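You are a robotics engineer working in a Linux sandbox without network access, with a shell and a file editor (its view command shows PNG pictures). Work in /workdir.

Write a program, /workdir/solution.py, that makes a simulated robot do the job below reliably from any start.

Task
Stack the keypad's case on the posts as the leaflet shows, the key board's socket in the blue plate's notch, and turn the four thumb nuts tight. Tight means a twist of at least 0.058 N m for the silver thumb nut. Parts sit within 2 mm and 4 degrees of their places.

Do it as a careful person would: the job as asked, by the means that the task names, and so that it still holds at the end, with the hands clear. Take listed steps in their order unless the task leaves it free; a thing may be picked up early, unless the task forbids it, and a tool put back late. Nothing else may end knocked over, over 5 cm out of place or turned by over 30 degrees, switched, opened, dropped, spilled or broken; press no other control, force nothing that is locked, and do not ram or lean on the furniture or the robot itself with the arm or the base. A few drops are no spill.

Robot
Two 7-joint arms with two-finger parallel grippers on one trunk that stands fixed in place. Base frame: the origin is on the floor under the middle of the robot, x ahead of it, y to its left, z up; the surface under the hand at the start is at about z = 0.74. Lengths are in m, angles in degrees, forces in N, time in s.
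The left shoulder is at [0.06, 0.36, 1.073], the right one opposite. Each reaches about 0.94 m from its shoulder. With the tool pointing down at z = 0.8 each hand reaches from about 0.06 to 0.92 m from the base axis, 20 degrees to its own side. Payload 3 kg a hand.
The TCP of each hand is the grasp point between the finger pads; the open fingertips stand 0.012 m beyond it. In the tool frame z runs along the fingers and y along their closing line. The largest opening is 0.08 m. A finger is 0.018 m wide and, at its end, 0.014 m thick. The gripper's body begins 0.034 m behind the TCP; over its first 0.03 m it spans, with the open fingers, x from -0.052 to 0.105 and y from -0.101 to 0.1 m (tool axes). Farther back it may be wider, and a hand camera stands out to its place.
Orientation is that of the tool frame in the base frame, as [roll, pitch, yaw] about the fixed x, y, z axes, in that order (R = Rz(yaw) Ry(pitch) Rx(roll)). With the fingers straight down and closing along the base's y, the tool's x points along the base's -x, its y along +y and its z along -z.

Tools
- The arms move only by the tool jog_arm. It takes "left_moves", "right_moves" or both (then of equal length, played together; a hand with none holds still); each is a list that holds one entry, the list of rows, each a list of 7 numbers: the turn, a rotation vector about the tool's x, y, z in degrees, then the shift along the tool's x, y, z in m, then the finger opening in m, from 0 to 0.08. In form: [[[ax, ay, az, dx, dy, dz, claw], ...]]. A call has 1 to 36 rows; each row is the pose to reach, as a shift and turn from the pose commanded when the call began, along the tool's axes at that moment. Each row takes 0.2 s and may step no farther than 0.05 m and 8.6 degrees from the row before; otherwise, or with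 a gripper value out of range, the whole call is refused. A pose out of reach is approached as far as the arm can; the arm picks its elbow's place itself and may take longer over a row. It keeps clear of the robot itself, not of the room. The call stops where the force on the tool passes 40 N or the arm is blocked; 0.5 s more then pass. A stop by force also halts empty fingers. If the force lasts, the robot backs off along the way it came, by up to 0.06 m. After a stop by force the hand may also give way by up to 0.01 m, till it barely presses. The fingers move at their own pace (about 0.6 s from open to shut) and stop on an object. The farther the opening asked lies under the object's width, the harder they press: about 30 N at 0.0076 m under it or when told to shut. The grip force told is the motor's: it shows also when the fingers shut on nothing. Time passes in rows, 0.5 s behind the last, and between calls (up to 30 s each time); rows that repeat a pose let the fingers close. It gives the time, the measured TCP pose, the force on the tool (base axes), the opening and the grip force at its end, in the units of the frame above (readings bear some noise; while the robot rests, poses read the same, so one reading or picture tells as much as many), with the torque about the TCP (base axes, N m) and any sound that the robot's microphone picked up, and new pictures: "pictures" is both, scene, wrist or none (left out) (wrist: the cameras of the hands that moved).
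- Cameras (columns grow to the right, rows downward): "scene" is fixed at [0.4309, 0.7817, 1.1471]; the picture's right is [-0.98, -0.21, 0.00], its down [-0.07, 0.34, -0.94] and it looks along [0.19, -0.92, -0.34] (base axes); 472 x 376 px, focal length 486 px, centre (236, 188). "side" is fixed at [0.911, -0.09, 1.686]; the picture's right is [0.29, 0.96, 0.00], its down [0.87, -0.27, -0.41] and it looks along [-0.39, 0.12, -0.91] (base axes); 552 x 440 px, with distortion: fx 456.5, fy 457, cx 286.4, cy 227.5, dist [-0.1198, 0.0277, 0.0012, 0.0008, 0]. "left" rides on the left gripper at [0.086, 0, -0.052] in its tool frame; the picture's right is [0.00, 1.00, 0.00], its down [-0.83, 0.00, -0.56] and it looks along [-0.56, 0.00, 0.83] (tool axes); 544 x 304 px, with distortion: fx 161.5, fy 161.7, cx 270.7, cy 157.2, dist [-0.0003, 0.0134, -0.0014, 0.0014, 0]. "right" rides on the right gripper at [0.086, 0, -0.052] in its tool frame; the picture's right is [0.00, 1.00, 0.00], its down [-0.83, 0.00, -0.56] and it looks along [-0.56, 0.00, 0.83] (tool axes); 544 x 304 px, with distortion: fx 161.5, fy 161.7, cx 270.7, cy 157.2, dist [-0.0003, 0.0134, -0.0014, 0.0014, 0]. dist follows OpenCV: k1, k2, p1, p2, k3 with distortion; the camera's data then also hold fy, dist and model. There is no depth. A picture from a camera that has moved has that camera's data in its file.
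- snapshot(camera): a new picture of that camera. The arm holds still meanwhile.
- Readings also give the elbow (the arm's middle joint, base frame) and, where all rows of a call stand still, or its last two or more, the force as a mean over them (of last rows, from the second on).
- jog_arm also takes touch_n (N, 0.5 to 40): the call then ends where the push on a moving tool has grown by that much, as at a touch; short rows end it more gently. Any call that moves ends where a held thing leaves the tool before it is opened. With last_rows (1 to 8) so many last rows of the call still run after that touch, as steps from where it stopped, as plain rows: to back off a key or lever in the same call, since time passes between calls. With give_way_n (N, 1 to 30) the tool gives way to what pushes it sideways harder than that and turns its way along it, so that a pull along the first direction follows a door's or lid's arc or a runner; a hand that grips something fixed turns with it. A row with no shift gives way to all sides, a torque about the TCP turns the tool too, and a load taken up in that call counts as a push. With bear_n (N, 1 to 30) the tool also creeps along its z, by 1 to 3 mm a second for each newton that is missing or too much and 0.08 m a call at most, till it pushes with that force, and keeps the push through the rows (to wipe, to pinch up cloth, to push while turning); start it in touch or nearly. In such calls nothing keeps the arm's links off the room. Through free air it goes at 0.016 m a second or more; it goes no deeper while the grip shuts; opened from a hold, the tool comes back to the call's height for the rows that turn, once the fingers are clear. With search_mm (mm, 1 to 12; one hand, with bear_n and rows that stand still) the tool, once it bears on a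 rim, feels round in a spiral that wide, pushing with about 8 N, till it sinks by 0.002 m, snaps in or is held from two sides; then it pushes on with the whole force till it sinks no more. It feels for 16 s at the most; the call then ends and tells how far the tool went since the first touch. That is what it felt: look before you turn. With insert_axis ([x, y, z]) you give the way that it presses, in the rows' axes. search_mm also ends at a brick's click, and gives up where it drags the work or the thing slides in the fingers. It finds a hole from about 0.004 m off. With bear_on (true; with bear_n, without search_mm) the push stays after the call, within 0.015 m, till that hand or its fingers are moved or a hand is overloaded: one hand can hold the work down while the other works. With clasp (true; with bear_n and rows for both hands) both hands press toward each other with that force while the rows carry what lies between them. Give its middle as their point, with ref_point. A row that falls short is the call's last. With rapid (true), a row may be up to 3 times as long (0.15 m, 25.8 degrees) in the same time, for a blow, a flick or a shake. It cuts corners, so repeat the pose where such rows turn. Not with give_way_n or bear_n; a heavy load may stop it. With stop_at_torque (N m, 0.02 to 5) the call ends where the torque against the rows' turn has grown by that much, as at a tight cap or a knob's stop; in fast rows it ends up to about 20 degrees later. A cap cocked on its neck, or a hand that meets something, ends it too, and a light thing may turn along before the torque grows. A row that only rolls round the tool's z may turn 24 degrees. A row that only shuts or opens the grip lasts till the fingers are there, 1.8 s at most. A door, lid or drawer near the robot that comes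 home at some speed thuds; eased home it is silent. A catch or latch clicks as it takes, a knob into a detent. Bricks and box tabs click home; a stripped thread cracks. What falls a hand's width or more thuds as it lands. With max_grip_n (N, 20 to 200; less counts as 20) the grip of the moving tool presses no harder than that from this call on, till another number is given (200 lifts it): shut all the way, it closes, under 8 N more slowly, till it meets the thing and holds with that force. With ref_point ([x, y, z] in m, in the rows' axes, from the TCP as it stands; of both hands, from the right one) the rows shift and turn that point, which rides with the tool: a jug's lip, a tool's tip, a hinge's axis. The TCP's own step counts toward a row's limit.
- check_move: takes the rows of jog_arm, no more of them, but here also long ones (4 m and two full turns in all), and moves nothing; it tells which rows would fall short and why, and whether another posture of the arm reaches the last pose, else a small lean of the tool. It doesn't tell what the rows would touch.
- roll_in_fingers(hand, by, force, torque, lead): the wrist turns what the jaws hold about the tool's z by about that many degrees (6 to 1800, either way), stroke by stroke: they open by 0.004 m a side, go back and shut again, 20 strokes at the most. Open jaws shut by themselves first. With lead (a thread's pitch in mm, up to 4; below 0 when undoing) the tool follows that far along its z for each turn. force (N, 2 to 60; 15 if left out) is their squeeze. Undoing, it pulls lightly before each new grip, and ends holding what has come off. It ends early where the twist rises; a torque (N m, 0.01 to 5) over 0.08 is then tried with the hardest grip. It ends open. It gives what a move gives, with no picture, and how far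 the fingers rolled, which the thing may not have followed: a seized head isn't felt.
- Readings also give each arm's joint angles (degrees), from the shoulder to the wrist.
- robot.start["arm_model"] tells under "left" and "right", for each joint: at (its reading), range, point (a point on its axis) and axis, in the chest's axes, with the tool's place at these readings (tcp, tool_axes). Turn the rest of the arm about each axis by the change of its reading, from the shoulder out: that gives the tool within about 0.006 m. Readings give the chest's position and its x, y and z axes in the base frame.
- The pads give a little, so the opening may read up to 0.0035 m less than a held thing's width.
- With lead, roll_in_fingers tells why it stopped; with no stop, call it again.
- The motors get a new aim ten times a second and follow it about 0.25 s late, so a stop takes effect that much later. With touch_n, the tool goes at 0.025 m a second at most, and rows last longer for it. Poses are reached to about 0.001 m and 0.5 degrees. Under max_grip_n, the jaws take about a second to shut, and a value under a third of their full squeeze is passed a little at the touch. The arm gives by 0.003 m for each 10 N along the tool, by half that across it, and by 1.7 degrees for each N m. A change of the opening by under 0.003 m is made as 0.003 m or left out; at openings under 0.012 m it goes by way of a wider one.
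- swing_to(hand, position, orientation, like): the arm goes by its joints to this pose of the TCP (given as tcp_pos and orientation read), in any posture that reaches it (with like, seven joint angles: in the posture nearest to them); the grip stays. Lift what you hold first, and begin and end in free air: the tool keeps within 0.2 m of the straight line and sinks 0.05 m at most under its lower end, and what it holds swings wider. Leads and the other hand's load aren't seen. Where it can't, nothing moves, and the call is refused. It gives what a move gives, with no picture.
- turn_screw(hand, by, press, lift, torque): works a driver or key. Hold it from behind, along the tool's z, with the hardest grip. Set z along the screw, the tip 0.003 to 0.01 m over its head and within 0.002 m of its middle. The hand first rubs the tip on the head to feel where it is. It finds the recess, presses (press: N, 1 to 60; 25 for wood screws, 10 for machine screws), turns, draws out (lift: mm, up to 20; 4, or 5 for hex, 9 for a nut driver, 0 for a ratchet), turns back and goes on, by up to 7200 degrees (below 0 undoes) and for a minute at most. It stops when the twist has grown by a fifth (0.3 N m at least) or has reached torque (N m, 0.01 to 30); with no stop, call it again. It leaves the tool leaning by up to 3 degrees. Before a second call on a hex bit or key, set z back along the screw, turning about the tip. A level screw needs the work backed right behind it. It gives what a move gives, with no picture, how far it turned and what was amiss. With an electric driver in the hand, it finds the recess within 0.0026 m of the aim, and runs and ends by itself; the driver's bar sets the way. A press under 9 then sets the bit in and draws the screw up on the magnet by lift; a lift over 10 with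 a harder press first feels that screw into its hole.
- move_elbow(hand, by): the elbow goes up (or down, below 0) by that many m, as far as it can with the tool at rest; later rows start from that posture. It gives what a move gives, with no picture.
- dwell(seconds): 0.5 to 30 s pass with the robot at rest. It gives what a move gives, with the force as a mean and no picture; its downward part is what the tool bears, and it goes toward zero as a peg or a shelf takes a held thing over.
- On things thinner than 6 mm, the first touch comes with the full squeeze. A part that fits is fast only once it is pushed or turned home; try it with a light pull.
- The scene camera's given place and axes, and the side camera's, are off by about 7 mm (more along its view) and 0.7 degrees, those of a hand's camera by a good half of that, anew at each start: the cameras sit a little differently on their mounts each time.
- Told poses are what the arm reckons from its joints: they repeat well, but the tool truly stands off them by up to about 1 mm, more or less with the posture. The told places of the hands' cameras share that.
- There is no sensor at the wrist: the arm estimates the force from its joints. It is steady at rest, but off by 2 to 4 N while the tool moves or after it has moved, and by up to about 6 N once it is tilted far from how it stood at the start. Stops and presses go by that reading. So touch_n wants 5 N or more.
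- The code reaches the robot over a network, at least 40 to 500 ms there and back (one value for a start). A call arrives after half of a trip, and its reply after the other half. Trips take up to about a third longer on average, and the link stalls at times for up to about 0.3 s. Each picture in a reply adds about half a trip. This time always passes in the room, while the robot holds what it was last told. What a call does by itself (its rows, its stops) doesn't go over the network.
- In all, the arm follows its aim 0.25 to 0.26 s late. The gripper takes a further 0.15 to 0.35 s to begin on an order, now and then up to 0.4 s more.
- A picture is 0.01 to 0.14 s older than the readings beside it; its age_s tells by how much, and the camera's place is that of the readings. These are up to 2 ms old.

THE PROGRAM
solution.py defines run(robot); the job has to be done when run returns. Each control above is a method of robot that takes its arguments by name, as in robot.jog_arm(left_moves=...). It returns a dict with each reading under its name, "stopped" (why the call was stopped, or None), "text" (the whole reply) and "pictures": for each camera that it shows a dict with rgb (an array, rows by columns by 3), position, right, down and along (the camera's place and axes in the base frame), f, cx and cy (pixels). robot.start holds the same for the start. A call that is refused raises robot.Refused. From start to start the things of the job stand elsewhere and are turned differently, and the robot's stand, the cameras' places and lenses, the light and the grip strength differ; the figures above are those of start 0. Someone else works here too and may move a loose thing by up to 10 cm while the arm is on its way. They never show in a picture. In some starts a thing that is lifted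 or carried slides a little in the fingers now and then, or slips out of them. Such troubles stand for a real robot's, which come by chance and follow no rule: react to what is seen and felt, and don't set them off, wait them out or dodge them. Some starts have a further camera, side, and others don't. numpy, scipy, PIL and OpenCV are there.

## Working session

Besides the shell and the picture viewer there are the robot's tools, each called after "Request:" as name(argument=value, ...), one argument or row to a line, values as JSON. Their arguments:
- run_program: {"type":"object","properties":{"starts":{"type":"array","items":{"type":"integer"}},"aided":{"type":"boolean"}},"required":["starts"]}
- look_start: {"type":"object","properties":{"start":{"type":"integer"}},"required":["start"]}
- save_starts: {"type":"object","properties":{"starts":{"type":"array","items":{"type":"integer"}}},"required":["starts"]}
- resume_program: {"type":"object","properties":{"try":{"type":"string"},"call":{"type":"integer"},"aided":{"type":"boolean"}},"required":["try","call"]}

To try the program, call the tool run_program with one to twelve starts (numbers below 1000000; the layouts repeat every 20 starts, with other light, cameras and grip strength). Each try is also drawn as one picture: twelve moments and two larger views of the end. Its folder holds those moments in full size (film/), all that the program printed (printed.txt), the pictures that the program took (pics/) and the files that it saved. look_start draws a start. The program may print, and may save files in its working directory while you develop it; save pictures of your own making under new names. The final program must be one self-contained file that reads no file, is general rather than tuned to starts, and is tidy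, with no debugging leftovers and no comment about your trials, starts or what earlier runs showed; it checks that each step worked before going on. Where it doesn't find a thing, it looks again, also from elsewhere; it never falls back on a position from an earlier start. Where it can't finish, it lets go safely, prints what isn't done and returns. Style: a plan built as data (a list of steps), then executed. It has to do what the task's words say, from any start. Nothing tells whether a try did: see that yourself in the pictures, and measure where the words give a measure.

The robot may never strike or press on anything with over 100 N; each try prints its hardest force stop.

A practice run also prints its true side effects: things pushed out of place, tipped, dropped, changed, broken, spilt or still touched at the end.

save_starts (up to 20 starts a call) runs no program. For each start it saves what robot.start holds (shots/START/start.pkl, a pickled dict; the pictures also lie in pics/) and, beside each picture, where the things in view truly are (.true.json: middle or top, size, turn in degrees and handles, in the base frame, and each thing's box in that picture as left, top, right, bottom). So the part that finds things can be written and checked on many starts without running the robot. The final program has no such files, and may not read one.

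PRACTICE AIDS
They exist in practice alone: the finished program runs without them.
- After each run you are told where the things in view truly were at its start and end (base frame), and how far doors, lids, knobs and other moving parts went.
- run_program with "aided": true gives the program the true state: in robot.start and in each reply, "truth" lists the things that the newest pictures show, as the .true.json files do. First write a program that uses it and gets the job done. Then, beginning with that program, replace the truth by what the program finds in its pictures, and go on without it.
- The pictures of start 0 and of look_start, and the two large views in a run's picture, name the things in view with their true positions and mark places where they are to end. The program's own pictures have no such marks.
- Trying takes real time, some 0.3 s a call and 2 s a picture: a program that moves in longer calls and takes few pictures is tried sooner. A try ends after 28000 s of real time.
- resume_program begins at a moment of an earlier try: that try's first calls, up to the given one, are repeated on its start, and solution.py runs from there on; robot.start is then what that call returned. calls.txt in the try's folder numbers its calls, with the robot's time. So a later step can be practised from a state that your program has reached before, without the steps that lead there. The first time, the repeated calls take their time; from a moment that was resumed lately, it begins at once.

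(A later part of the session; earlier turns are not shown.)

```bash
cd /workdir && cat src/c_parts.py src/d_nuts.py src/e_hand.py
```

```text
# ---------------------------------------------------------------- the kit's flat parts (sizes in mm)

POSTS = [(20, 49), (20, -49), (-20, 49), (-20, -49)]
POST_TOP = 35 * MM
RAIL_TOP = 7 * MM
BOARD_THICKNESS = 10 * MM


class Flat:
    """A flat part. Its frame lies in the middle of its underside, x across it and y along it; stacked, x points back.
    paint turns a view into an image that is bright on the part. mark is the x of a dark spot that tells its two ways
    round apart. blocks are boxes that stand on it."""

    faintest = 7

    def __init__(self, name, size, paint, edges=(), blocks=(), mark=None, rim=True):
        self.name, self.size, self.paint, self.blocks, self.mark = name, np.array(size) * MM, paint, list(blocks), mark
        width, length, self.thickness = size[0], size[1], size[2] * MM
        self.edges = np.concatenate([polygon(rectangle(width, length), size[2], trim=width / 10)] * rim + list(edges))
        self.boxes = [box((-width / 2, width / 2), (-length / 2, length / 2), (0, size[2]))] + self.blocks

    def outline(self, eye):
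        """The top face's edges; a side face that shows blurs into its edge and draws it down a little."""
        edges = self.edges.copy()
        edges[np.sum((eye - edges[:, 0]) * edges[:, 2], axis=1) > 0, 0, 2] -= min(self.thickness, 3 * MM) / 4
        return edges


def plate(colour, hue, window, notch=False):
    holes = [circle(x, y, 3, 2.3, 6, -1) for x, y in POSTS]
    part = Flat(colour + " plate", (54, 112, 3), lambda view: tint(view, *hue),
                [polygon(rectangle(*window)[::-1], 3)] + holes, mark=21 if notch else None)
    if notch:
        part.edges = part.edges[(part.edges[:, 0, 0] < 0) | (abs(part.edges[:, 0, 1]) > 9 * MM)]
    return part


def nest_bars():
    edges = np.concatenate([polygon(rectangle(66, 98), 4), polygon(rectangle(40, 124), 4)])
    return edges[(abs(edges[:, 0, 0]) > 32.9 * MM) | (abs(edges[:, 0, 1]) > 61.9 * MM)]


NEST = Flat("nest", (66, 124, 4), lambda view: tint(view, 38, 22), [nest_bars()], rim=False)
BRASS = Flat("brass plate", (54, 112, 6), View.colours,
             [polygon(np.array([[-25, 0], [-15, 7], [-15, -7]]), 6, 1.5)], mark=-18.5,
             blocks=[box((x - 2, x + 2), (y - 2, y + 2), (6, 35)) for x, y in POSTS])
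PURPLE = plate("purple", (278, 25), (29, 75))
FOAM = Flat("foam pad", (27, 73, 3), whiteness)
BLUE = plate("blue", (222, 20), (29, 75), notch=True)
KEYS = [box((-6.8, 6.8), (-25.8, 25.8), (1.6, 12)), box((-9, 9), (-28, 28), (12, 24))]
KEY_BOARD = Flat("key board", (54, 112, 1.6), whiteness,
                 [circle(x, y, 1.6, 3.6, 10, -1) for x, y in POSTS] + [polygon(rectangle(14, 52)[::-1], 1.6)], KEYS, mark=19)
TEAL = plate("teal", (175, 20), (20.5, 58))
GREEN = plate("green", (120, 22), (20.5, 58))
YELLOW = plate("yellow", (55, 11), (20.5, 58))
ORANGE = plate("orange", (28, 11), (20.5, 58))
RED = plate("red", (2, 14), (20.5, 58))
PLATES = [PURPLE, BLUE, TEAL, GREEN, YELLOW, ORANGE, RED]


class Found:
    """A fitted pose, with the share of the shown outline on which the pictures have an edge."""

    def __init__(self, place, support, shown):
        self.place, self.support, self.shown = place, support, shown
        self.good = shown >= 30 and support >= 0.6
        self.merit = support * shown / (shown + 30)


def fit(shape, guess, views, solids=(), play=(8, 8, 8, 10, 10, 10), reaches=(10, 6, 4, 2, 2)):
    """Fits a shape near a guess; play says how far it may be off, in mm along and degrees about its own axes."""
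    sightings = [Sighting(shape, view, solids) for view in views]
    guesses = [inverse(view.camera) @ guess for view in views]
    spread = np.r_[np.array(play[:3]) * MM, np.radians(play[3:])]
    numbers, support, shown = align(sightings, lambda six: [local @ twist(six) for local in guesses], spread, reaches)
    return Found(guess @ twist(numbers), support, shown)


class Overhead:
    """A level grid of points round a middle, onto which pictures are laid."""

    def __init__(self, middle, reach, step):
        self.step = step
        xs, ys = (middle[i] + np.arange(-reach[i], reach[i], step) for i in (0, 1))
        self.points = np.stack(np.meshgrid(xs, ys, middle[2:3], indexing="ij"), -1)[:, :, 0]

    def lay(self, view, image, solids=()):
        """The image on the grid, and where the view shows the grid."""
        shown = view.shows(self.points.reshape(-1, 3), solids).reshape(self.points.shape[:2])
        return sample(image, view.project(self.points)), shown

    def peaks(self, score, apart, count):
        tops = np.argwhere((score == cv2.dilate(score, np.ones((int(2 * apart / self.step) | 1,) * 2))) & (score > 0))
        return sorted(map(tuple, tops), key=lambda cell: -score[cell])[:count]


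def likely_places(shape, view, grid, allowed, count=2):
    """Level poses, best first, at which the view has edges along all four sides of the shape."""
    image, shown = grid.lay(view, shape.paint(view))
    shown = cv2.erode(shown.astype(np.float32), np.ones((5, 5)))
    slopes = np.array(np.gradient(cv2.GaussianBlur(image, (0, 0), 1))) * shown
    radius = int(np.linalg.norm(shape.size[:2]) / 2 / grid.step) + 2
    yaws, scores = np.arange(-90, 90, 7.5), []
    for yaw in yaws:
        corners = rectangle(*shape.size[:2]) @ turn("z", yaw)[:2, :2].T / grid.step + radius
        score = 1.0
        for a, b in zip(corners, np.roll(corners, -1, axis=0)):
            fall = np.maximum(np.tensordot(unit(b - a)[::-1] * [-1, 1], slopes, 1), 0).astype(np.float32)
            side = cv2.line(np.zeros((2 * radius + 1,) * 2, np.float32), *(np.round(p[::-1]).astype(int) for p in (a, b)), 1)
            score = score * (cv2.filter2D(fall / (fall + 12), -1, side / side.sum()) + 0.08)
        scores.append(score)
    best = np.max(scores, axis=0) * allowed(grid.points)
    return [(best[cell], pose(grid.points[cell] - shape.thickness * UP) @ turn("z", yaws[np.argmax([s[cell] for s in scores])]))
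            for cell in grid.peaks(best.astype(np.float32), 25 * MM, count)]


def mark_evidence(shape, place, views, solids=()):
    """Above zero where the part's mark is seen as the pose has it, below zero where the part is turned half round."""
    evidence = 0.0
    solids = list(solids) + [(place, block) for block in shape.blocks]
    for view in views:
        image = shape.paint(view)
        image = image if image.ndim == 2 else image.max(axis=2)
        for side in (1, -1):
            spots = [[(side * shape.mark + dx, y + dy, shape.thickness / MM) for dx in (-1, 0, 1) for dy in (-1, 0, 1)]
                     for y in (0, -14, 14)]
            points = apply(place, np.array(spots) * MM)
            shown = view.shows(points.reshape(-1, 3), solids).reshape(3, -1).all(axis=1)
            if shown[0] and shown[1:].any():
                levels = sample(image, view.project(points)).mean(axis=1)
                evidence += side * np.clip((0.78 - levels[0] / (levels[1:][shown[1:]].mean() + 1)) / 0.2, -1, 1)
    return evidence


def fit_any(shape, guesses, views, solids=()):
    """The best fit from several guesses, which are tried until one is plainly right."""
    best = Found(None, 0.0, 0)
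    for guess in guesses:
        found = fit(shape, guess, views, solids)
        if 0.35 < found.support < 0.8:
            found = fit(shape, found.place, views, solids, reaches=(6, 4, 2, 2))
        best = max(best, found, key=lambda f: f.merit)
        if best.good and best.support > 0.8:
            break
    return best


def search_views(shape, views, grid, allowed, solids=()):
    """Looks for a part anywhere in the views, lying level, raised or leaning."""
    likely = [(score, place, view) for view in views for score, place in likely_places(shape, view, grid, allowed)]
    likely = [entry for entry in sorted(likely, key=lambda entry: -entry[0])[:4] if entry[0] > 0.2 ** 4]
    guesses = [place for _, place, _ in likely]
    for _, place, view in likely[:3]:
        sight = view.camera[:3, 3] - place[:3, 3]
        for height, lean in ((0, 12), (12, 0), (12, 25), (26, 0)):
            middle = moved(place, place[:3, 3] + sight / sight[2] * height * MM)
            guesses += [middle @ turn(axis, side * lean) for axis in "yx" for side in (1, -1)] if lean else [middle]
    return fit_any(shape, guesses, views, solids)


def calibrate(hand, views, places):
    """Finds the camera's true place on the hand from views all round plates that lie level at a known height."""
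    pairs = [(Sighting(part, view), index) for index, part in enumerate(places) for view in views]

    def arrange(numbers):
        from_tool = inverse(CAMERA_MOUNT @ twist(numbers[:6]))
        lying = [place @ twist([x, y, 0, 0, 0, yaw]) for place, (x, y, yaw) in zip(places.values(), numbers[6:-1].reshape(-1, 3))]
        return [from_tool @ inverse(sighting.view.tool) @ lying[index] for sighting, index in pairs]

    spread = [4 * MM] * 3 + [0.01] * 3 + [6 * MM, 6 * MM, 0.05] * len(places)
    numbers, support, shown = align([sighting for sighting, _ in pairs], arrange, spread, (14, 10, 6, 4, 3, 2, 2))
    if support < 0.72 or shown < 500:
        raise Trouble(f"the {hand.name} camera's pictures of the plates do not agree")
    hand.mount = CAMERA_MOUNT @ twist(numbers[:6])


class Nut:
    boxes = [box((-8, 8), (-8, 8), (0, 13))]


# ---------------------------------------------------------------- one arm

class Hand:
    """An arm with its gripper and camera. aim is the pose last commanded, tool the one last measured."""

    def __init__(self, robot, name):
        self.robot, self.name, self.side = robot, name, 1 if name == "left" else -1
        start = robot.start
        self.shoulder = np.array(start["chest position"]) + np.array(start["arm_model"][name]["point"][1]) @ start["chest axes"]
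        self.rest = tool_pose((0.42, 0.48 * self.side, 1.0), -90 * self.side)
        self.read(start)
        self.aim, self.claw, self.mount = self.tool, 0.08, CAMERA_MOUNT
        self.load = self.held = None

    def read(self, reply):
        rotation = Rotation.from_euler("xyz", reply[self.name + "_orientation"], degrees=True).as_matrix()
        self.tool = pose(reply[self.name + "_tcp_pos"], rotation)
        self.width = reply[self.name + "_width"]
        self.wrist = reply[self.name + "_joint angles"][6]
        self.force = np.array(reply[self.name + "_contact_force"])
        return reply["stopped"]

    def middle_yaw(self, tool):
        """The yaw at which the wrist is in the middle of its range."""
        return heading(tool[:3, 3] - self.shoulder) - 57 * self.side

    def strain(self, tool):
        """Zero for a pose in easy reach, growing toward the limits of arm and wrist, infinite beyond them."""
        axis = tool[:3, 2]
        to_shoulder = self.shoulder - tool[:3, 3] + 0.207 * axis
        stretch = np.hypot(np.linalg.norm(np.cross(to_shoulder, axis)) - 0.088, to_shoulder @ axis)
        winding = abs(wrap(yaw_and_lean(tool)[0] - self.middle_yaw(tool)))
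        if not 0.2 < stretch < 0.709 or winding > 138:
            return np.inf
        return max(0, stretch - 0.66) / 0.015 + max(0, winding - 90) / 20 + stretch

    def line(self, start, goal, step):
        """Poses along a straight line; the hand turns the way that the wrist's range allows."""
        (yaw0, lean0), (yaw1, lean1) = yaw_and_lean(start), yaw_and_lean(goal)
        a, b = start[:3, 3], goal[:3, 3]
        yaw0, yaw1 = (self.middle_yaw(p) + wrap(yaw - self.middle_yaw(p)) for p, yaw in ((start, yaw0), (goal, yaw1)))
        count = int(max(np.linalg.norm(b - a) / step, (abs(yaw1 - yaw0) + np.linalg.norm(lean1 - lean0)) / 7.5)) + 1
        return [twist(np.r_[a + t * (b - a), np.radians(lean0 + t * (lean1 - lean0))]) @ turn("z", yaw0 + t * (yaw1 - yaw0)) @ DOWN
                for t in np.arange(1, count + 1) / count]

    def play(self, poses, **options):
        """Runs the poses and tells why they were stopped, if they were."""
        for first in range(0, len(poses), 22):
            chunk = poses[first:first + 22]
            steps = [inverse(self.aim) @ p for p in chunk]
            rows = [[*map(float, rotation_vector(s)), *map(float, s[:3, 3]), float(self.claw)] for s in steps]
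            stopped = self.read(self.robot.jog_arm(**{self.name + "_moves": [rows]}, **options))
            off = gap(chunk[-1], self.tool)[0]
            self.aim = between(chunk[-1], self.tool, 1 if stopped or off > 3 * MM else 0.7 if off > 1.2 * MM else 0.25)
            if stopped:
                return stopped
        return None

    def follow(self, poses):
        """A move through free air, which has to arrive."""
        stopped = self.play(poses + poses[-1:])
        distance, degrees = gap(poses[-1], self.tool)
        if stopped or distance > 5 * MM or degrees > 3:
            raise Trouble(f"the {self.name} hand did not arrive: {stopped or f'{distance / MM:.0f} mm and {degrees:.0f} degrees off'}")

    def go(self, goal, step=0.03):
        self.follow(self.line(self.aim, goal, step))

    def feel(self, goal, force=9, step=4 * MM):
        """Moves slowly, ending at a touch; tells how far from the goal the hand has ended."""
        self.play(self.line(self.aim, goal, step), touch_n=force)
        return gap(goal, self.tool)[0]

    def grip(self, opening):
        """Sets the fingers and waits for them; tells the opening reached."""
        self.claw = float(np.clip(opening, 0, 0.08))
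        self.play([self.aim] * 4)
        return self.width

    def look(self):
        return View(self.robot.snapshot(camera=self.name)["pictures"][self.name], self)
```

```bash
cd /workdir && cat src/f_bench.py src/g_grips.py
```

```text
# ---------------------------------------------------------------- what stands on the table

def fixtures():
    """The rails, pegs and nest bars of the kit's board, as boxes in its frame."""
    rests = [(x, y) for x in (-84, 0, 84) for y in (-231, 231)] + [(84, -89), (84, 89)]
    return ([box((x - 14, x + 14), (y + end - 3.5, y + end + 3.5), (0, 7)) for x, y in rests for end in (-44, 44)]
            + [box((-93.5, -74.5), (y - 3.5, y + 3.5), (0, 7)) for y in (81, 127)]
            + [box((-86, -82), (y - 2, y + 2), (0, 8)) for y in (16, -32, -80, -128)]
            + [box((side * 27.5, side * 33), (-49, 49), (0, 4)) for side in (1, -1)]
            + [box((-20, 20), (side * 56.5, side * 62), (0, 4)) for side in (1, -1)])


class Bench:
    """The kit as last seen. frame lies in the middle of the nest on the board's top, with x pointing back."""

    BOARD = box((-115, 115), (-290, 290), (-10, 0))
    FINGER_SPAN = box((-11, 11), (-64, 64), (-46, 12))
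    WRIST = box((-60, 60), (-60, 60), (-330, -100))

    def __init__(self, frame):
        self.frame, self.places, self.nuts = frame, {}, []

    def on_board(self, points, margin=0.0):
        return np.all(abs(apply(inverse(self.frame), points)[..., :2]) < self.BOARD[1][:2] + margin, axis=-1)

    def floor(self, points):
        return self.frame[2, 3] - BOARD_THICKNESS * ~self.on_board(points)

    def in_range(self, points):
        """Where a loose thing of the kit can lie."""
        local = apply(inverse(self.frame), points)
        return (local[..., 0] > -0.28) & (local[..., 0] < 0.19) & (abs(local[..., 1]) < 0.40)

    def solids(self, without=None):
        """All (pose, box) pairs but those of one part or nut."""
        return ([(self.frame, b) for b in fixtures()]
                + [(place, b) for part, place in self.places.items() if part is not without for b in part.boxes]
                + [(nut, b) for nut in self.nuts if nut is not without for b in Nut.boxes])

    def obstacles(self, without=None):
        return np.concatenate([apply(frame, box_points(*b)) for frame, b in self.solids(without)])

    def clearance(self, frame, boxes, obstacles):
        """The least distance of boxes, which stand in a frame, from the table, the board and the obstacle points."""
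        corners = apply(frame, np.concatenate([box_points(*b, spacing=0.03) for b in boxes]))
        least = np.min(corners[:, 2] - self.frame[2, 3] + BOARD_THICKNESS * ~self.on_board(corners, 8 * MM))
        near = np.all((obstacles > corners.min(axis=0) - 0.02) & (obstacles < corners.max(axis=0) + 0.02), axis=1)
        return min(least, np.min(box_distance(apply(inverse(frame), obstacles[near]), boxes), initial=0.02))

    def leaflet_gap(self, tool):
        """The hand's distance from the leaflet, taken to stand close behind the board."""
        face = self.frame @ shift(0.14, 0, -BOARD_THICKNESS) @ turn("y", 27)
        corners = np.concatenate([box_points(*b, spacing=1) for b in HAND_BOXES + [self.WRIST]])
        return -apply(inverse(face) @ tool, corners)[:, 0].max()

    def room(self, hand, tool, obstacles):
        """The clearance of a hand, at any opening of its fingers, and of what it carries."""
        room = min(self.clearance(tool, [self.FINGER_SPAN] + HAND_BOXES, obstacles), self.leaflet_gap(tool) + 8 * MM)
        return min(room, self.clearance(tool @ hand.held, hand.load.boxes, obstacles)) if hand.load else room

    def lifted_clear(self, hand, tool, obstacles):
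        """The pose, raised until the hand is clear."""
        for _ in range(25):
            if self.room(hand, tool, obstacles) > 11 * MM:
                break
            tool = raised(tool, 6 * MM)
        return tool

    def route(self, hand, goal):
        """From a clear pose across and down to the goal, straight if that is clear and else as low as is."""
        obstacles, step = self.obstacles(), 0.028 if hand.load else 0.04
        start, end = hand.aim, self.lifted_clear(hand, goal, obstacles)
        for height in np.arange(0, 0.25, 0.012) + min(start[2, 3], end[2, 3]):
            rise, fall = (raised(p, max(0.0, height - p[2, 3])) for p in (start, end))
            if all(self.room(hand, p, obstacles) > 9 * MM for p in hand.line(rise, fall, 0.012)):
                break
        poses = []
        for a, b in ((start, rise), (rise, fall), (fall, goal)):
            if max(gap(a, b)) > 1e-4:
                poses += poses[-1:] + hand.line(a, b, step)
        return poses or [goal]

    def viewpoint(self, hand, target, yaw, pitch, distance):
        """A clear pose in reach, as near as can be to the one asked, with the fingers pointing at the target; or None."""
        obstacles = self.obstacles()
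        changes = sorted(product((0, 20, -20, 45, -45, 90, -90), range(-50, 31, 10), (0, 0.02, 0.05, 0.08)),
                         key=lambda c: abs(c[0]) / 20 + abs(c[1]) / 10 + c[2] / 0.015)
        for turned, pitched, farther in changes:
            tool = tool_pose(target, yaw + turned, pitch + pitched) @ shift(z=-distance - farther)
            if hand.strain(tool) < 4.5 and self.room(hand, tool, obstacles) > 11 * MM:
                return tool
        return None


# ---------------------------------------------------------------- choosing grips

class Grip:
    """A way to hold a thing: pinch is the tool's pose in the thing's frame, width what lies between the fingers."""

    def __init__(self, cost, pinch, width, squeeze=8 * MM):
        self.cost, self.pinch, self.width = cost, pinch, width
        self.wide, self.tight, self.loose = width + 11 * MM, width - squeeze, width + 6 * MM
        self.hand = self.goal = None

    def reach_below(self, place):
        """How far the fingertips reach below the origin of the thing, when it stands in the given pose."""
        corners = np.concatenate([box_points(*b, spacing=1) for b in finger_boxes(self.loose)])
        return place[2, 3] - apply(place @ self.pinch, corners)[:, 2].min()


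def flat_grips(part):
    """Plates and the pad are held across their width, the key board by its keys."""
    if part is KEY_BOARD:
        ways = [(yaw, 56, (0,), [(-7, 0), (-9, 1)]) for yaw in (0, 180)] + [(yaw, 18, (0, -6, 6), [(-7, 0), (-9, 1)]) for yaw in (90, -90)]
    elif part is FOAM:
        ways = [(yaw, 27, (0, -8, 8, -16, 16), [(0.5, 0), (-0.6, 1)]) for yaw in (90, -90)]
    else:
        slides = [s for s in (0, 9, 18, 27, 36) if (s > 15 or part is not BLUE) and (s < 10 or part is not BRASS)]
        ways = [(yaw, 54, slides + [-s for s in slides if s], [(3, 0), (1.5, 0.7), (-0.5, 3)] if part is not BRASS else [(-0.7, 0), (-4.3, 1)])
                for yaw in (90, -90)]
    for yaw, width, slides, depths in ways:
        for slide, pitch, roll, (depth, cost) in product(slides, (0, -8, 8, -16, 16, -25, 25), (0, -3, 3), depths):
            height = 12 * np.cos(np.radians(pitch)) - depth - width / 2 * np.sin(np.radians(abs(roll)))
            pinch = tool_pose((0, slide * MM, height * MM), yaw, pitch) @ turn("x", roll)
            yield Grip(cost + abs(slide) / 12 + abs(pitch) / 7 + abs(roll) / 2, pinch, width * MM, (4 if part is FOAM else 8) * MM)


def choose_grip(bench, hands, grips, place, goals, without, luck=0.0):
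    """The grip that is easiest and clearest both where the thing lies and at one of its goals; None if there is none.
    Luck adds chance to the costs, so that another attempt takes another grip."""
    obstacles, chance = bench.obstacles(without), np.random.default_rng()
    options = []
    for grip in grips:
        for hand in hands:
            strain = hand.strain(place @ grip.pinch)
            if strain < np.inf:
                options += [(grip.cost + strain + hand.strain(goal @ grip.pinch) + luck * chance.random(), grip, hand, goal) for goal in goals]

    def tightness(tool, openings, heights):
        room = min(bench.clearance(tool @ shift(z=-height), finger_boxes(opening) + HAND_BOXES, obstacles)
                   for opening in openings for height in heights)
        overlap = max(0.0, -bench.leaflet_gap(tool))
        return np.inf if room < 0.2 * MM or overlap > 25 * MM else (1.5 * max(0.0, 2.5 * MM - room) + 0.45 * overlap) / MM

    best, least = None, np.inf
    for cost, grip, hand, goal in sorted(options, key=lambda option: option[0])[:1500]:
        if cost >= least:
            break
        cost += tightness(place @ grip.pinch, (grip.wide, grip.width + 2 * MM), (0, 8 * MM))
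        if cost < least:
            cost += tightness(raised(goal, max(grip.reach_below(goal), 0) + 2.5 * MM) @ grip.pinch, (grip.loose,), (0,))
        if cost < least:
            best, least = (grip, hand, goal), cost
    if best:
        best[0].hand, best[0].goal = best[1:]
    return best and best[0]
```

```bash
cd /workdir && cat src/h_job.py src/z_plan.py tmp/debug.py tmp/load.py tmp/build.sh
```

```text
# ---------------------------------------------------------------- the job

TABLE = 0.74
LAYERS = {BRASS: 0.0, PURPLE: 6.0, FOAM: 6.0, BLUE: 9.1, KEY_BOARD: 12.2, TEAL: 13.9, GREEN: 17.0, YELLOW: 20.1, ORANGE: 23.2, RED: 26.3}


def level(place):
    return pose(place[:3, 3]) @ turn("z", heading(place[:3, 0]))


def facing(place, reference):
    """The pose or the same turned half round, whichever agrees with the reference."""
    return place if place[:3, 0] @ reference[:3, 0] > 0 else place @ turn("z", 180)


class Job:
    """Finding things, moving the hands and the steps that both the plates and the nuts need."""

    def __init__(self, robot):
        self.robot = robot
        self.hands = [Hand(robot, "left"), Hand(robot, "right")]
        self.bench = None
        self.stack = {}         # for each hand, the pose of the brass plate as that hand measures it
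        self.top = BRASS        # the uppermost plate on the posts
        self.hint = None        # where a thing was last seen or lost
        self.attempt = 0

    # ------------------------------------------------------------ moving and looking

    def rise(self, hand):
        clear = self.bench.lifted_clear(hand, hand.aim, self.bench.obstacles())
        if gap(clear, hand.aim)[0] > 0:
            hand.go(clear, 0.02)

    def park(self, hand):
        if gap(hand.aim, hand.rest)[0] > 0.01:
            self.rise(hand)
            hand.follow(self.bench.route(hand, hand.rest))

    def travel(self, hand, goal, claw=None):
        for other in self.hands:
            if other is not hand:
                self.park(other)
        self.rise(hand)
        hand.claw = hand.claw if claw is None else claw
        hand.follow(self.bench.route(hand, goal))

    def look_at(self, hand, target, yaw, pitch, distance):
        tool = self.bench.viewpoint(hand, target, yaw, pitch, distance)
        if tool is None:
            raise Trouble(f"the {hand.name} hand cannot get a view of {np.round(target, 3)}")
        self.travel(hand, tool, 0.08)
        return hand.look()

    def nearest_hand(self, point):
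        return min(self.hands, key=lambda hand: np.linalg.norm(point - hand.shoulder))

    def touch(self, hand, point, force=7):
        """Feels with shut fingers for a surface expected at a point; tells its height."""
        tool = self.bench.viewpoint(hand, point, -90 * hand.side, 0, 0.045)
        if tool is None:
            raise Trouble(f"the {hand.name} hand cannot reach {np.round(point, 3)}")
        tips = np.concatenate([box_points(*b, spacing=1) for b in finger_boxes(0)])
        lowest = apply(moved(tool, (0, 0, 0)), tips)[:, 2].min() - 0.5 * MM
        contact = moved(tool, point - lowest * UP)
        if gap(hand.aim, contact)[0] > 0.012:
            self.travel(hand, raised(contact, 0.05), 0.0)
            hand.go(raised(contact, 0.018))
        hand.feel(raised(contact, -0.012), force, 3 * MM)
        height = hand.tool[2, 3] + lowest
        hand.go(moved(contact, [*point[:2], hand.tool[2, 3] + 7 * MM]))
        return height

    def hiders(self, part):
        return [(place, b) for other, place in self.bench.places.items() if other is not part for b in other.boxes]

    def grid(self, height, step=3 * MM):
        return Overhead(apply(self.bench.frame, (-0.04, 0, height)), (0.27, 0.44), step)

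    def survey_targets(self):
        return [apply(self.bench.frame, (x, side * y, 0)) for side in (1, -1)
                for x, y in ((-0.1, 0.08), (-0.1, 0.23), (0.07, 0.23), (0.07, 0.08))]

    def recognise(self, part, views, guesses=()):
        """The part's pose in the views, or None; it is sought near the guesses first and then everywhere."""
        hiders = self.hiders(part)
        found = fit_any(part, guesses, views, hiders)
        if not found.good:
            found = search_views(part, views, self.grid(0.009), self.bench.in_range, hiders)
        place = found.place
        if not found.good or place[2, 2] < 0.5 or not -0.014 < place[2, 3] - self.bench.frame[2, 3] < 0.05:
            return None
        return facing(place, guesses[0] if guesses else self.bench.frame)

    def locate(self, part):
        """Where a part lies. If that is not known, looks where it was lost and then all over the kit."""
        targets = sorted(self.survey_targets(), key=lambda target: 0 if self.hint is None else np.linalg.norm(target - self.hint))
        for target in ([] if self.hint is None else [self.hint]) + targets:
            if part in self.bench.places:
                break
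            target = np.r_[target[:2], self.bench.frame[2, 3]]
            hand = self.nearest_hand(target)
            views = [self.look_at(hand, target, (yaw + 25 * self.attempt % 50) * hand.side, 10, 0.13) for yaw in (-15, -105)]
            place = self.recognise(part, views)
            if place is not None:
                self.bench.places[part] = place
        if part not in self.bench.places:
            raise Trouble(f"the {part.name} is not to be seen")
        return self.bench.places[part]

    # ------------------------------------------------------------ getting ready

    def find_kit(self):
        views = []
        for hand in self.hands:
            hand.go(tool_pose((0.5 + 0.04 * self.attempt, (0.19 + 0.03 * (self.attempt % 2)) * hand.side, 1.02)), 0.04)
            views.append(hand.look())
        grid = Overhead(np.array([0.62, 0, TABLE + 0.02]), (0.32, 0.48), 3 * MM)

        def best(shape, allowed):
            fits = [(score, fit(shape, place, [view], play=(8, 8, 1, 1, 1, 8), reaches=(4, 3, 2)))
                    for view in views for score, place in likely_places(shape, view, grid, allowed)]
            fits = [(score ** 0.25 * found.merit, found.place) for score, found in fits if found.good]
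            return max(fits, key=lambda entry: entry[0])[1] if fits else None

        places = {part: place for part in PLATES if (place := best(part, lambda points: 1)) is not None}
        if len(places) < 5:
            raise Trouble("the plates are not to be seen")

        def among_plates(points):
            distances = np.array([np.linalg.norm(points - place[:3, 3], axis=-1) for place in places.values()])
            return (distances.min(axis=0) > 0.06) & (np.sum(distances < 0.29, axis=0) >= len(places) - 1)

        nest = best(NEST, among_plates)
        if nest is None:
            raise Trouble("the nest is not to be seen")
        self.bench = Bench(moved(level(facing(nest, np.eye(4))), [*nest[:2, 3], TABLE + BOARD_THICKNESS]))
        self.bench.places = {**places, BRASS: self.bench.frame}

    def prepare(self, side):
        """Feels the kit's height, and calibrates the hand's camera on the plates nearest to it."""
        hand, bench = self.hands[side], self.bench
        middle = apply(bench.places[BRASS], (0, 0.015 * hand.side, BRASS.thickness))
        height = np.median([self.touch(hand, middle) for _ in range(3)]) - BRASS.thickness
        if abs(height - bench.frame[2, 3]) > 0.01:
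            raise Trouble("the brass plate is not felt where it was seen")
        bench.frame = raised(bench.frame, (height - bench.frame[2, 3]) / (1 + side))
        near = sorted(set(PLATES) & set(bench.places), key=lambda part: np.linalg.norm(bench.places[part][:3, 3] - hand.shoulder))[:2]
        target = np.mean([bench.places[part][:3, 3] for part in near], axis=0)
        views = [self.look_at(hand, target, yaw * hand.side, pitch, distance)
                 for yaw, pitch, distance in ((55, 0, 0.07), (-15, 0, 0.07), (-90, 20, 0.1), (-90, 0, 0.05), (-175, 0, 0.07))]
        calibrate(hand, views, {part: moved(level(bench.places[part]), [*bench.places[part][:2, 3], height + RAIL_TOP]) for part in near})
        views = [self.look_at(hand, bench.frame[:3, 3], yaw * hand.side, 0, 0.08) for yaw in (-20, -90)]
        nest = fit(NEST, bench.frame, views, play=(8, 8, 0.5, 0.3, 0.3, 3))
        if not nest.good:
            raise Trouble("the nest is not to be seen from close by")
        bench.frame = moved(level(nest.place), [*nest.place[:2, 3], bench.frame[2, 3]])
        self.stack[hand] = moved(bench.frame, [*nest.place[:2, 3], height])
        brass = fit(BRASS, self.stack[hand], views, play=(1, 1, 0.5, 0.3, 0.3, 1), reaches=(2, 2))
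        bench.places[BRASS] = self.stack[hand]

    def survey(self):
        views = [self.look_at(self.nearest_hand(apply(self.bench.frame, (0, 5 * (target - self.bench.frame[:3, 3])[1], 0))), target, 0, 20, 0.13)
                 for target in self.survey_targets()]
        for part in PLATES + [KEY_BOARD, FOAM]:
            guesses = [self.bench.places.pop(part)] if part in self.bench.places else []
            place = self.recognise(part, views, guesses)
            if place is not None:
                self.bench.places[part] = place

    # ------------------------------------------------------------ picking up and letting go

    def pick(self, thing, grip, place):
        """From right above the thing: lowers the open fingers round it, shuts them and lifts it."""
        hand, tool = grip.hand, place @ grip.pinch
        hand.go(raised(tool, 14 * MM))
        if hand.feel(tool) > 1.8 * MM:
            raise Trouble(f"the fingers met something on their way down round the {thing.name}")
        width = hand.grip(grip.tight)
        if not max(grip.tight + 0.5 * MM, grip.width - 4.5 * MM) < width < grip.width + 2 * MM:
            raise Trouble(f"the fingers closed to {width / MM:.1f} mm at the {thing.name}")
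        hand.load, hand.held, hand.taken_from = thing, inverse(hand.tool) @ place, place
        hand.held[1, 3] = inverse(grip.pinch)[1, 3]

    def release(self, hand, opening, rise=0.03):
        hand.grip(opening)
        hand.load = None
        hand.go(raised(hand.aim, rise), 0.015)

    def recover(self):
        """Puts down what is still held, and lifts the hands clear."""
        for hand in self.hands:
            if gap(hand.aim, hand.rest)[0] > 0.01:
                held = hand.load and hand.grip(hand.claw) > hand.claw + 0.7 * MM
                if hand.load:
                    self.hint = (hand.tool @ hand.held)[:3, 3]
                if held:
                    try:
                        hand.go(raised(hand.aim, 0.02), 0.01)
                        self.travel(hand, raised(hand.taken_from, 0.025) @ inverse(hand.held))
                    except Trouble as trouble:
                        print("While putting it back:", trouble)
                    hand.feel(raised(hand.aim, -0.03 - 0.05 * (hand.aim[2, 3] > hand.taken_from[2, 3] + 0.06)))
                    self.hint = (hand.tool @ hand.held)[:3, 3]
                hand.load = None
                hand.grip(hand.width + 6 * MM if hand.width > hand.claw + 0.7 * MM else hand.claw)
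                hand.play(hand.line(hand.aim, raised(hand.aim, max(0.0, TABLE + 0.09 - hand.aim[2, 3])), 0.015))

    # ------------------------------------------------------------ stacking

    def seats(self, part, hand=None):
        seat = self.stack.get(hand, self.bench.places[BRASS]) @ shift(z=LAYERS[part] * MM)
        return [seat] if part.mark else [seat, seat @ turn("z", 180)]

    def plan_grip(self, part, place, hands):
        grip = choose_grip(self.bench, hands, flat_grips(part), place, self.seats(part, hands[0]), part, 1.5 * max(0, self.attempt - 1))
        if grip is None:
            raise Trouble(f"there is no clear grip on the {part.name}")
        return grip

    def right_way_round(self, hand, part, place, views):
        """Reads the part's mark, looking from more sides until it is plain."""
        yaws = sorted(heading(place[:3, 0]) + np.array([90, -90, 0, 180]), key=lambda yaw: abs(wrap(yaw - hand.middle_yaw(place))))
        evidence = mark_evidence(part, place, views, self.hiders(part))
        for yaw in yaws:
            if abs(evidence) >= 1.9:
                break
            evidence += mark_evidence(part, place, [self.look_at(hand, place[:3, 3], yaw, 20, 0.08)], self.hiders(part))
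        if abs(evidence) < 0.9:
            raise Trouble(f"cannot tell which way round the {part.name} lies")
        return place if evidence > 0 else place @ turn("z", 180)

    def fetch(self, part):
        """Looks closely at a part, picks it up and tells the grip."""
        place = self.locate(part)
        self.hint = place[:3, 3]
        hand = self.plan_grip(part, place, self.hands).hand
        yaw = min(heading(place[:3, 0]) + np.array([90, -90]), key=lambda yaw: abs(wrap(yaw - hand.middle_yaw(place))))
        views = [self.look_at(hand, place[:3, 3], yaw + turned, pitch, 0.07) for turned, pitch in ((60 * hand.side, 0), (0, 10))]
        place = self.recognise(part, views, [self.bench.places.pop(part)])
        if place is None:
            raise Trouble(f"the {part.name} is no longer where it was")
        if part.mark:
            place = self.right_way_round(hand, part, place, views)
        self.bench.places[part] = place
        grip = self.plan_grip(part, place, [hand])
        self.travel(hand, raised(place @ grip.pinch, 0.035), grip.wide)
        found = fit(part, place, [hand.look()], self.hiders(part), play=(2, 2, 0.5, 0.5, 0.5, 2), reaches=(5, 3, 2))
        del self.bench.places[part]
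        if not found.good or gap(found.place, place)[0] > 2.5 * MM:
            raise Trouble(f"the {part.name} has moved")
        self.pick(part, grip, found.place)
        on_posts = np.linalg.norm((place - self.bench.places[BRASS])[:2, 3]) < 0.11
        hand.go(pose(place[:3, 2] * (0.03 if on_posts else 0.01)) @ hand.aim, 0.008)
        return grip

    def see_load(self, hand, play):
        """Measures how the part sits in the fingers."""
        view, part = hand.look(), hand.load
        guesses = [view.tool @ hand.held]
        found = fit(part, guesses[0], [view], play=play, reaches=(6, 4, 2, 2))
        if not found.good or found.support < 0.75:
            guesses += [view.tool @ shift(x) @ turn("y", pivot) @ hand.held for x in (0, 8 * MM, -8 * MM) for pivot in (0, 12, -12)]
            found = max(found, fit_any(part, guesses, [view]), key=lambda f: f.merit)
        if not found.good:
            raise Trouble(f"the {part.name} is not seen in the fingers")
        hand.held = inverse(view.tool) @ found.place

    def lower_onto_posts(self, grip):
        hand, part = grip.hand, grip.hand.load
        seat = facing(self.seats(part, hand)[0], grip.goal)
        over = raised(seat, POST_TOP - LAYERS[part] * MM)
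        self.travel(hand, raised(over, 0.02) @ inverse(hand.held))
        for x, y in ((0, 0), (0, 0), (0, 1.5), (0, -1.5), (1.5, 0), (-1.5, 0)):
            self.see_load(hand, (3, 3, 2, 3, 3, 3))
            hand.go(raised(over, 6 * MM) @ inverse(hand.held), 0.01)
            self.see_load(hand, (2, 2, 1, 2, 2, 2))
            aside = shift(x * MM, y * MM)
            hand.go(raised(over, 5 * MM) @ aside @ inverse(hand.held))
            grip.pinch = inverse(hand.held)
            goal = raised(seat, max(grip.reach_below(seat), 0) + (3.8 if part is FOAM else 0.8) * MM) @ aside @ grip.pinch
            short = hand.feel(goal)
            if hand.width < grip.tight + 0.5 * MM:
                raise Trouble(f"the {part.name} has left the fingers")
            if short < 2 * MM or (hand.tool @ hand.held)[2, 3] < over[2, 3] - 6 * MM:
                return self.release(hand, grip.loose, 0.02)
            hand.go(raised(over, 8 * MM) @ grip.pinch, 0.01)
        raise Trouble(f"the {part.name} does not go onto the posts")

    def check_seat(self, hand, part):
        """Looks whether a part lies in its place; if it hangs on the posts, presses it down."""
        seat = self.seats(part, hand)[0]
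        for _ in range(3):
            views = [self.look_at(hand, seat[:3, 3], yaw * hand.side, 0, 0.06) for yaw in (-90, -20)]
            place = self.recognise(part, views, [raised(seat, height * MM) for height in (0, 9, 18, 27)])
            if place is None:
                self.hint = seat[:3, 3]
                raise Trouble(f"the {part.name} is not seen on the posts")
            self.bench.places[part] = place
            corners = apply(inverse(seat) @ place, np.c_[rectangle(*part.size[:2]), np.zeros(4)])
            if np.linalg.norm(corners.mean(axis=0)[:2]) > 3.5 * MM or abs(heading((inverse(seat) @ place)[:3, 0])) > 4:
                raise Trouble(f"the {part.name} lies beside its place")
            if corners[:, 2].max() < 1.6 * MM:
                if part is not FOAM:
                    self.top = part
                    self.stack[hand] = moved(level(place), [*place[:2, 3], self.stack[hand][2, 3]])
                return
            for end in sorted((1, -1), key=lambda end: -corners[corners[:, 1] * end > 0, 2].max()):
                self.touch(hand, apply(place, (0, end * (part.size[1] / 2 - 16 * MM), part.thickness)), 12)
        raise Trouble(f"the {part.name} does not lie flat")

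    def stack_part(self, part):
        grip = self.fetch(part)
        self.lower_onto_posts(grip)
        self.check_seat(grip.hand, part)

    def clear_hands(self):
        for hand in self.hands:
            self.park(hand)


PLAN = ([("find the kit", Job.find_kit),
         ("get the left hand ready", Job.prepare, 0),
         ("get the right hand ready", Job.prepare, 1),
         ("survey the parts", Job.survey)]
        + [(f"stack the {part.name}", Job.stack_part, part) for part in LAYERS if part is not BRASS]
        + [("take the hands clear", Job.clear_hands)])
ATTEMPTS = 7


def run(robot):
    job = Job(robot)
    for number, (title, action, *arguments) in enumerate(PLAN):
        for job.attempt in range(ATTEMPTS):
            try:
                action(job, *arguments)
                break
            except (Trouble, robot.Refused) as trouble:
                print(f"Trouble, trying to {title}: {trouble}")
                job.recover()
        else:
            print("Not done:", "; ".join(step[0] for step in PLAN[number:-1]))
            return
    print("Done: the case is stacked and its four nuts are tight.")


# ---- development only
import pickle as _pk, time as _time, sys as _sys
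np.set_printoptions(suppress=True, precision=2, linewidth=200)
_S = dict(n=0, truth={}, clock=0, nuts=[])
def _note(reply):
    _S['clock'] = reply.get('clock', _S['clock'])
    if reply.get('truth'):
        for t in reply['truth']: _S['truth'][t['name']] = t
        _S['nuts'] = [t for t in reply['truth'] if 'nut' in t['name']]
def log(*a): print(f"[{_S['clock']:.0f}s cpu{_time.process_time():.0f} v{_S['n']}]", *a)
def _look(self):
    o = self.robot.snapshot(camera=self.name); _note(o)
    _S['n'] += 1
    p = dict(o['pictures'][self.name]); p['rgb'] = cv2.imencode('.png', p['rgb'])[1]
    _pk.dump(dict(pic=p, tool=self.tool, truth=o.get('truth'), w=self.width, hand=self.name, mount=self.mount, held=self.held if self.load else None,
                  load=self.load and self.load.name, who=[_sys._getframe(i).f_code.co_name for i in (1, 2)]), open(f"v{_S['n']:03d}.pkl", 'wb'))
    return View(o['pictures'][self.name], self)
Hand.look = _look
_read = Hand.read
def _read2(self, reply):
    _note(reply)
    if reply['stopped'] and ('as was asked' not in reply['stopped'] or _S['n']<3): log('  stopped:', reply['stopped'][:330])
    return _read(self, reply)
Hand.read = _read2
_TN = {'purple plate':'purple case plate','blue plate':'blue case plate','teal plate':'teal case plate','green plate':'green case plate','yellow plate':'yellow case plate',
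       'orange plate':'orange case plate','red plate':'red case plate','foam pad':'grey foam pad','key board':'white key board','brass plate':'brass bottom plate'}
def _pp(T): return 'None' if T is None else f"{T[:3,3]*1000} yaw {heading(T[:3,0]):.1f} tilt {angle(T[:3,2],UP):.1f}"
def _tt(part):
    t = _S['truth'].get(_TN.get(part.name))
    return f"true {np.array(t['centre'])*1000} {t['yaw']+90} {t.get('tilt')}" if t else ''
def _wrap(owner, name, show):
    old = getattr(owner, name) if not isinstance(owner, dict) else owner[name]
    def new(*a, **k):
        r = old(*a, **k); s = show(r, *a)
        if s: log(name, s)
        return r
    if isinstance(owner, dict): owner[name] = new
    else: setattr(owner, name, new)
_wrap(Job, 'recognise', lambda r, s, part, *a: f"{part.name} {_pp(r)} {_tt(part)}")
_wrap(Job, 'touch', lambda r, s, h, p, *a: f"{h.name} {r*1000:.1f} expected {p[2]*1000:.1f}")
_wrap(Job, 'see_load', lambda r, s, h, *a: f"held {h.held[:3,3]*1000} {rotation_vector(h.held)} -> {_pp(h.tool@h.held)} {_tt(h.load)}")
_wrap(Job, 'pick', lambda r, s, t, g, p: f"{t.name} {g.hand.name} width {g.hand.width*1000:.1f} at {_pp(p)} pinch {g.pinch[:3,3]*1000} yaw/lean {yaw_and_lean(g.hand.tool)}")
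_wrap(Hand, 'feel', lambda r, s, *a: f"short {r*1000:.1f} z {s.tool[2,3]*1000:.1f} F {s.force}" if r > 0.0012 and s.claw > 0 else '')
_wrap(globals(), 'calibrate', lambda r, h, *a: f"{h.name} {(inverse(CAMERA_MOUNT)@h.mount)[:3,3]*1000} {rotation_vector(inverse(CAMERA_MOUNT)@h.mount)}")
_wrap(globals(), 'mark_evidence', lambda r, *a: f"{r:.1f}")
_wrap(globals(), 'fit', lambda r, sh, *a: f"{sh.name} {_pp(r.place)} sup {r.support:.2f} n {r.shown}" if _sys._getframe(2).f_code.co_name in ('prepare', 'fetch', 'see_load') else '')
_run = run
def run(robot):
    import builtins
    out = open('log.txt', 'w'); real = builtins.print
    def both(*a, **k):
        real(*a, file=out, flush=True)
        if not str(a[0]).startswith('['): real(*[str(x)[:150] for x in a])
    globals()['print'] = both
    _run(robot)
import sys,glob,pickle; sys.path.insert(0,'/workdir/tmp')
import numpy as np
np.set_printoptions(suppress=True,precision=2,linewidth=200)
def source(upto='z'):
    return ''.join(open(f).read() for f in sorted(glob.glob('/workdir/src/*.py')) if f.split('/')[-1][0]<=upto)
exec(compile(source(),'/workdir/tmp/all_.py','exec'))
open('/workdir/tmp/all_.py','w').write(source())
from m import ld,mont
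class FakeHand:
    def __init__(s,name): s.name=name; s.mount=CAMERA_MOUNT; s.side=1 if name=='left' else -1
def loadview(f,hands):
    d=ld(f); h=hands[d['hand']]; h.tool=d['tool']; h.width=d['w']; v=View(d['pic'],h); v.truth=d.get('truth'); v.file=f
    return v
def calibrated(d):
    M=ld('/workdir/tmp/mounts.pkl'); hands={n:FakeHand(n) for n in('left','right')}
    for n in hands: hands[n].mount=M[d.rstrip('/')[-2:],n]
    return hands
def orthoimg(v,frame,hx=40,hy=65,res=0.2,grid=10):
    xs=hx-np.arange(int(2*hx/res))*res; ys=hy-np.arange(int(2*hy/res))*res
    X,Y=np.meshgrid(xs,ys,indexing='ij'); u=v.project(apply(frame,np.stack([X,Y,0*X],-1)*MM)).astype(np.float32)
    im=cv2.remap(v.rgb[...,::-1],u[...,0],u[...,1],cv2.INTER_CUBIC)
    if grid:
        for x in range(-hx//grid*grid,hx+1,grid):
            for y in range(-hy//grid*grid,hy+1,grid):
                cv2.circle(im,(int((hy-y)/res),int((hx-x)/res)),1 if x or y else 3,(255,0,255),-1)
    return im
def truthpose(T,name,z=None):
    t=[t for t in T if t['name'].startswith(name)][0]; c=np.array(t['centre'],float)
    if z is not None: c[2]=z
    return pose(c)@turn('z',t['yaw']+90)
def grid(ims,cols,out='/workdir/tmp/a.png'):
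    ims=list(ims)
    while len(ims)%cols: ims.append(np.zeros_like(ims[0]))
    cv2.imwrite(out,np.vstack([np.hstack(ims[i:i+cols]) for i in range(0,len(ims),cols)]))
def runview(f,hands=None):
    d=ld(f); h=FakeHand(d['hand']) if hands is None else hands[d['hand']]
    if hands is None: h.mount=d['mount']
    h.tool=d['tool']; h.width=d['w']; p=dict(d['pic']); p['rgb']=cv2.imdecode(p['rgb'],1)
    v=View(p,h); v.truth=d.get('truth'); v.file=f; v.d=d
    return v
def show(run,ns,cols=3,sc=1.2,out='/workdir/tmp/a.png'):
    ims=[]
    for n in ns:
        v=runview(f'{run}/v{n:03d}.pkl'); im=cv2.resize(np.ascontiguousarray(v.rgb[::-1,::-1,::-1]),None,fx=sc,fy=sc,interpolation=cv2.INTER_CUBIC)
        cv2.putText(im,f"{n} {v.hand.name} {v.d['who']}",(4,16),0,.5,(0,255,0)); ims.append(im)
    grid(ims,cols,out)
#!/bin/bash
cd /workdir
cat src/*.py > solution.py
if [ "$1" != final ]; then cat tmp/debug.py "$@" >> solution.py; fi
python3 -c "import ast;ast.parse(open('solution.py').read())" && wc -l solution.py
```

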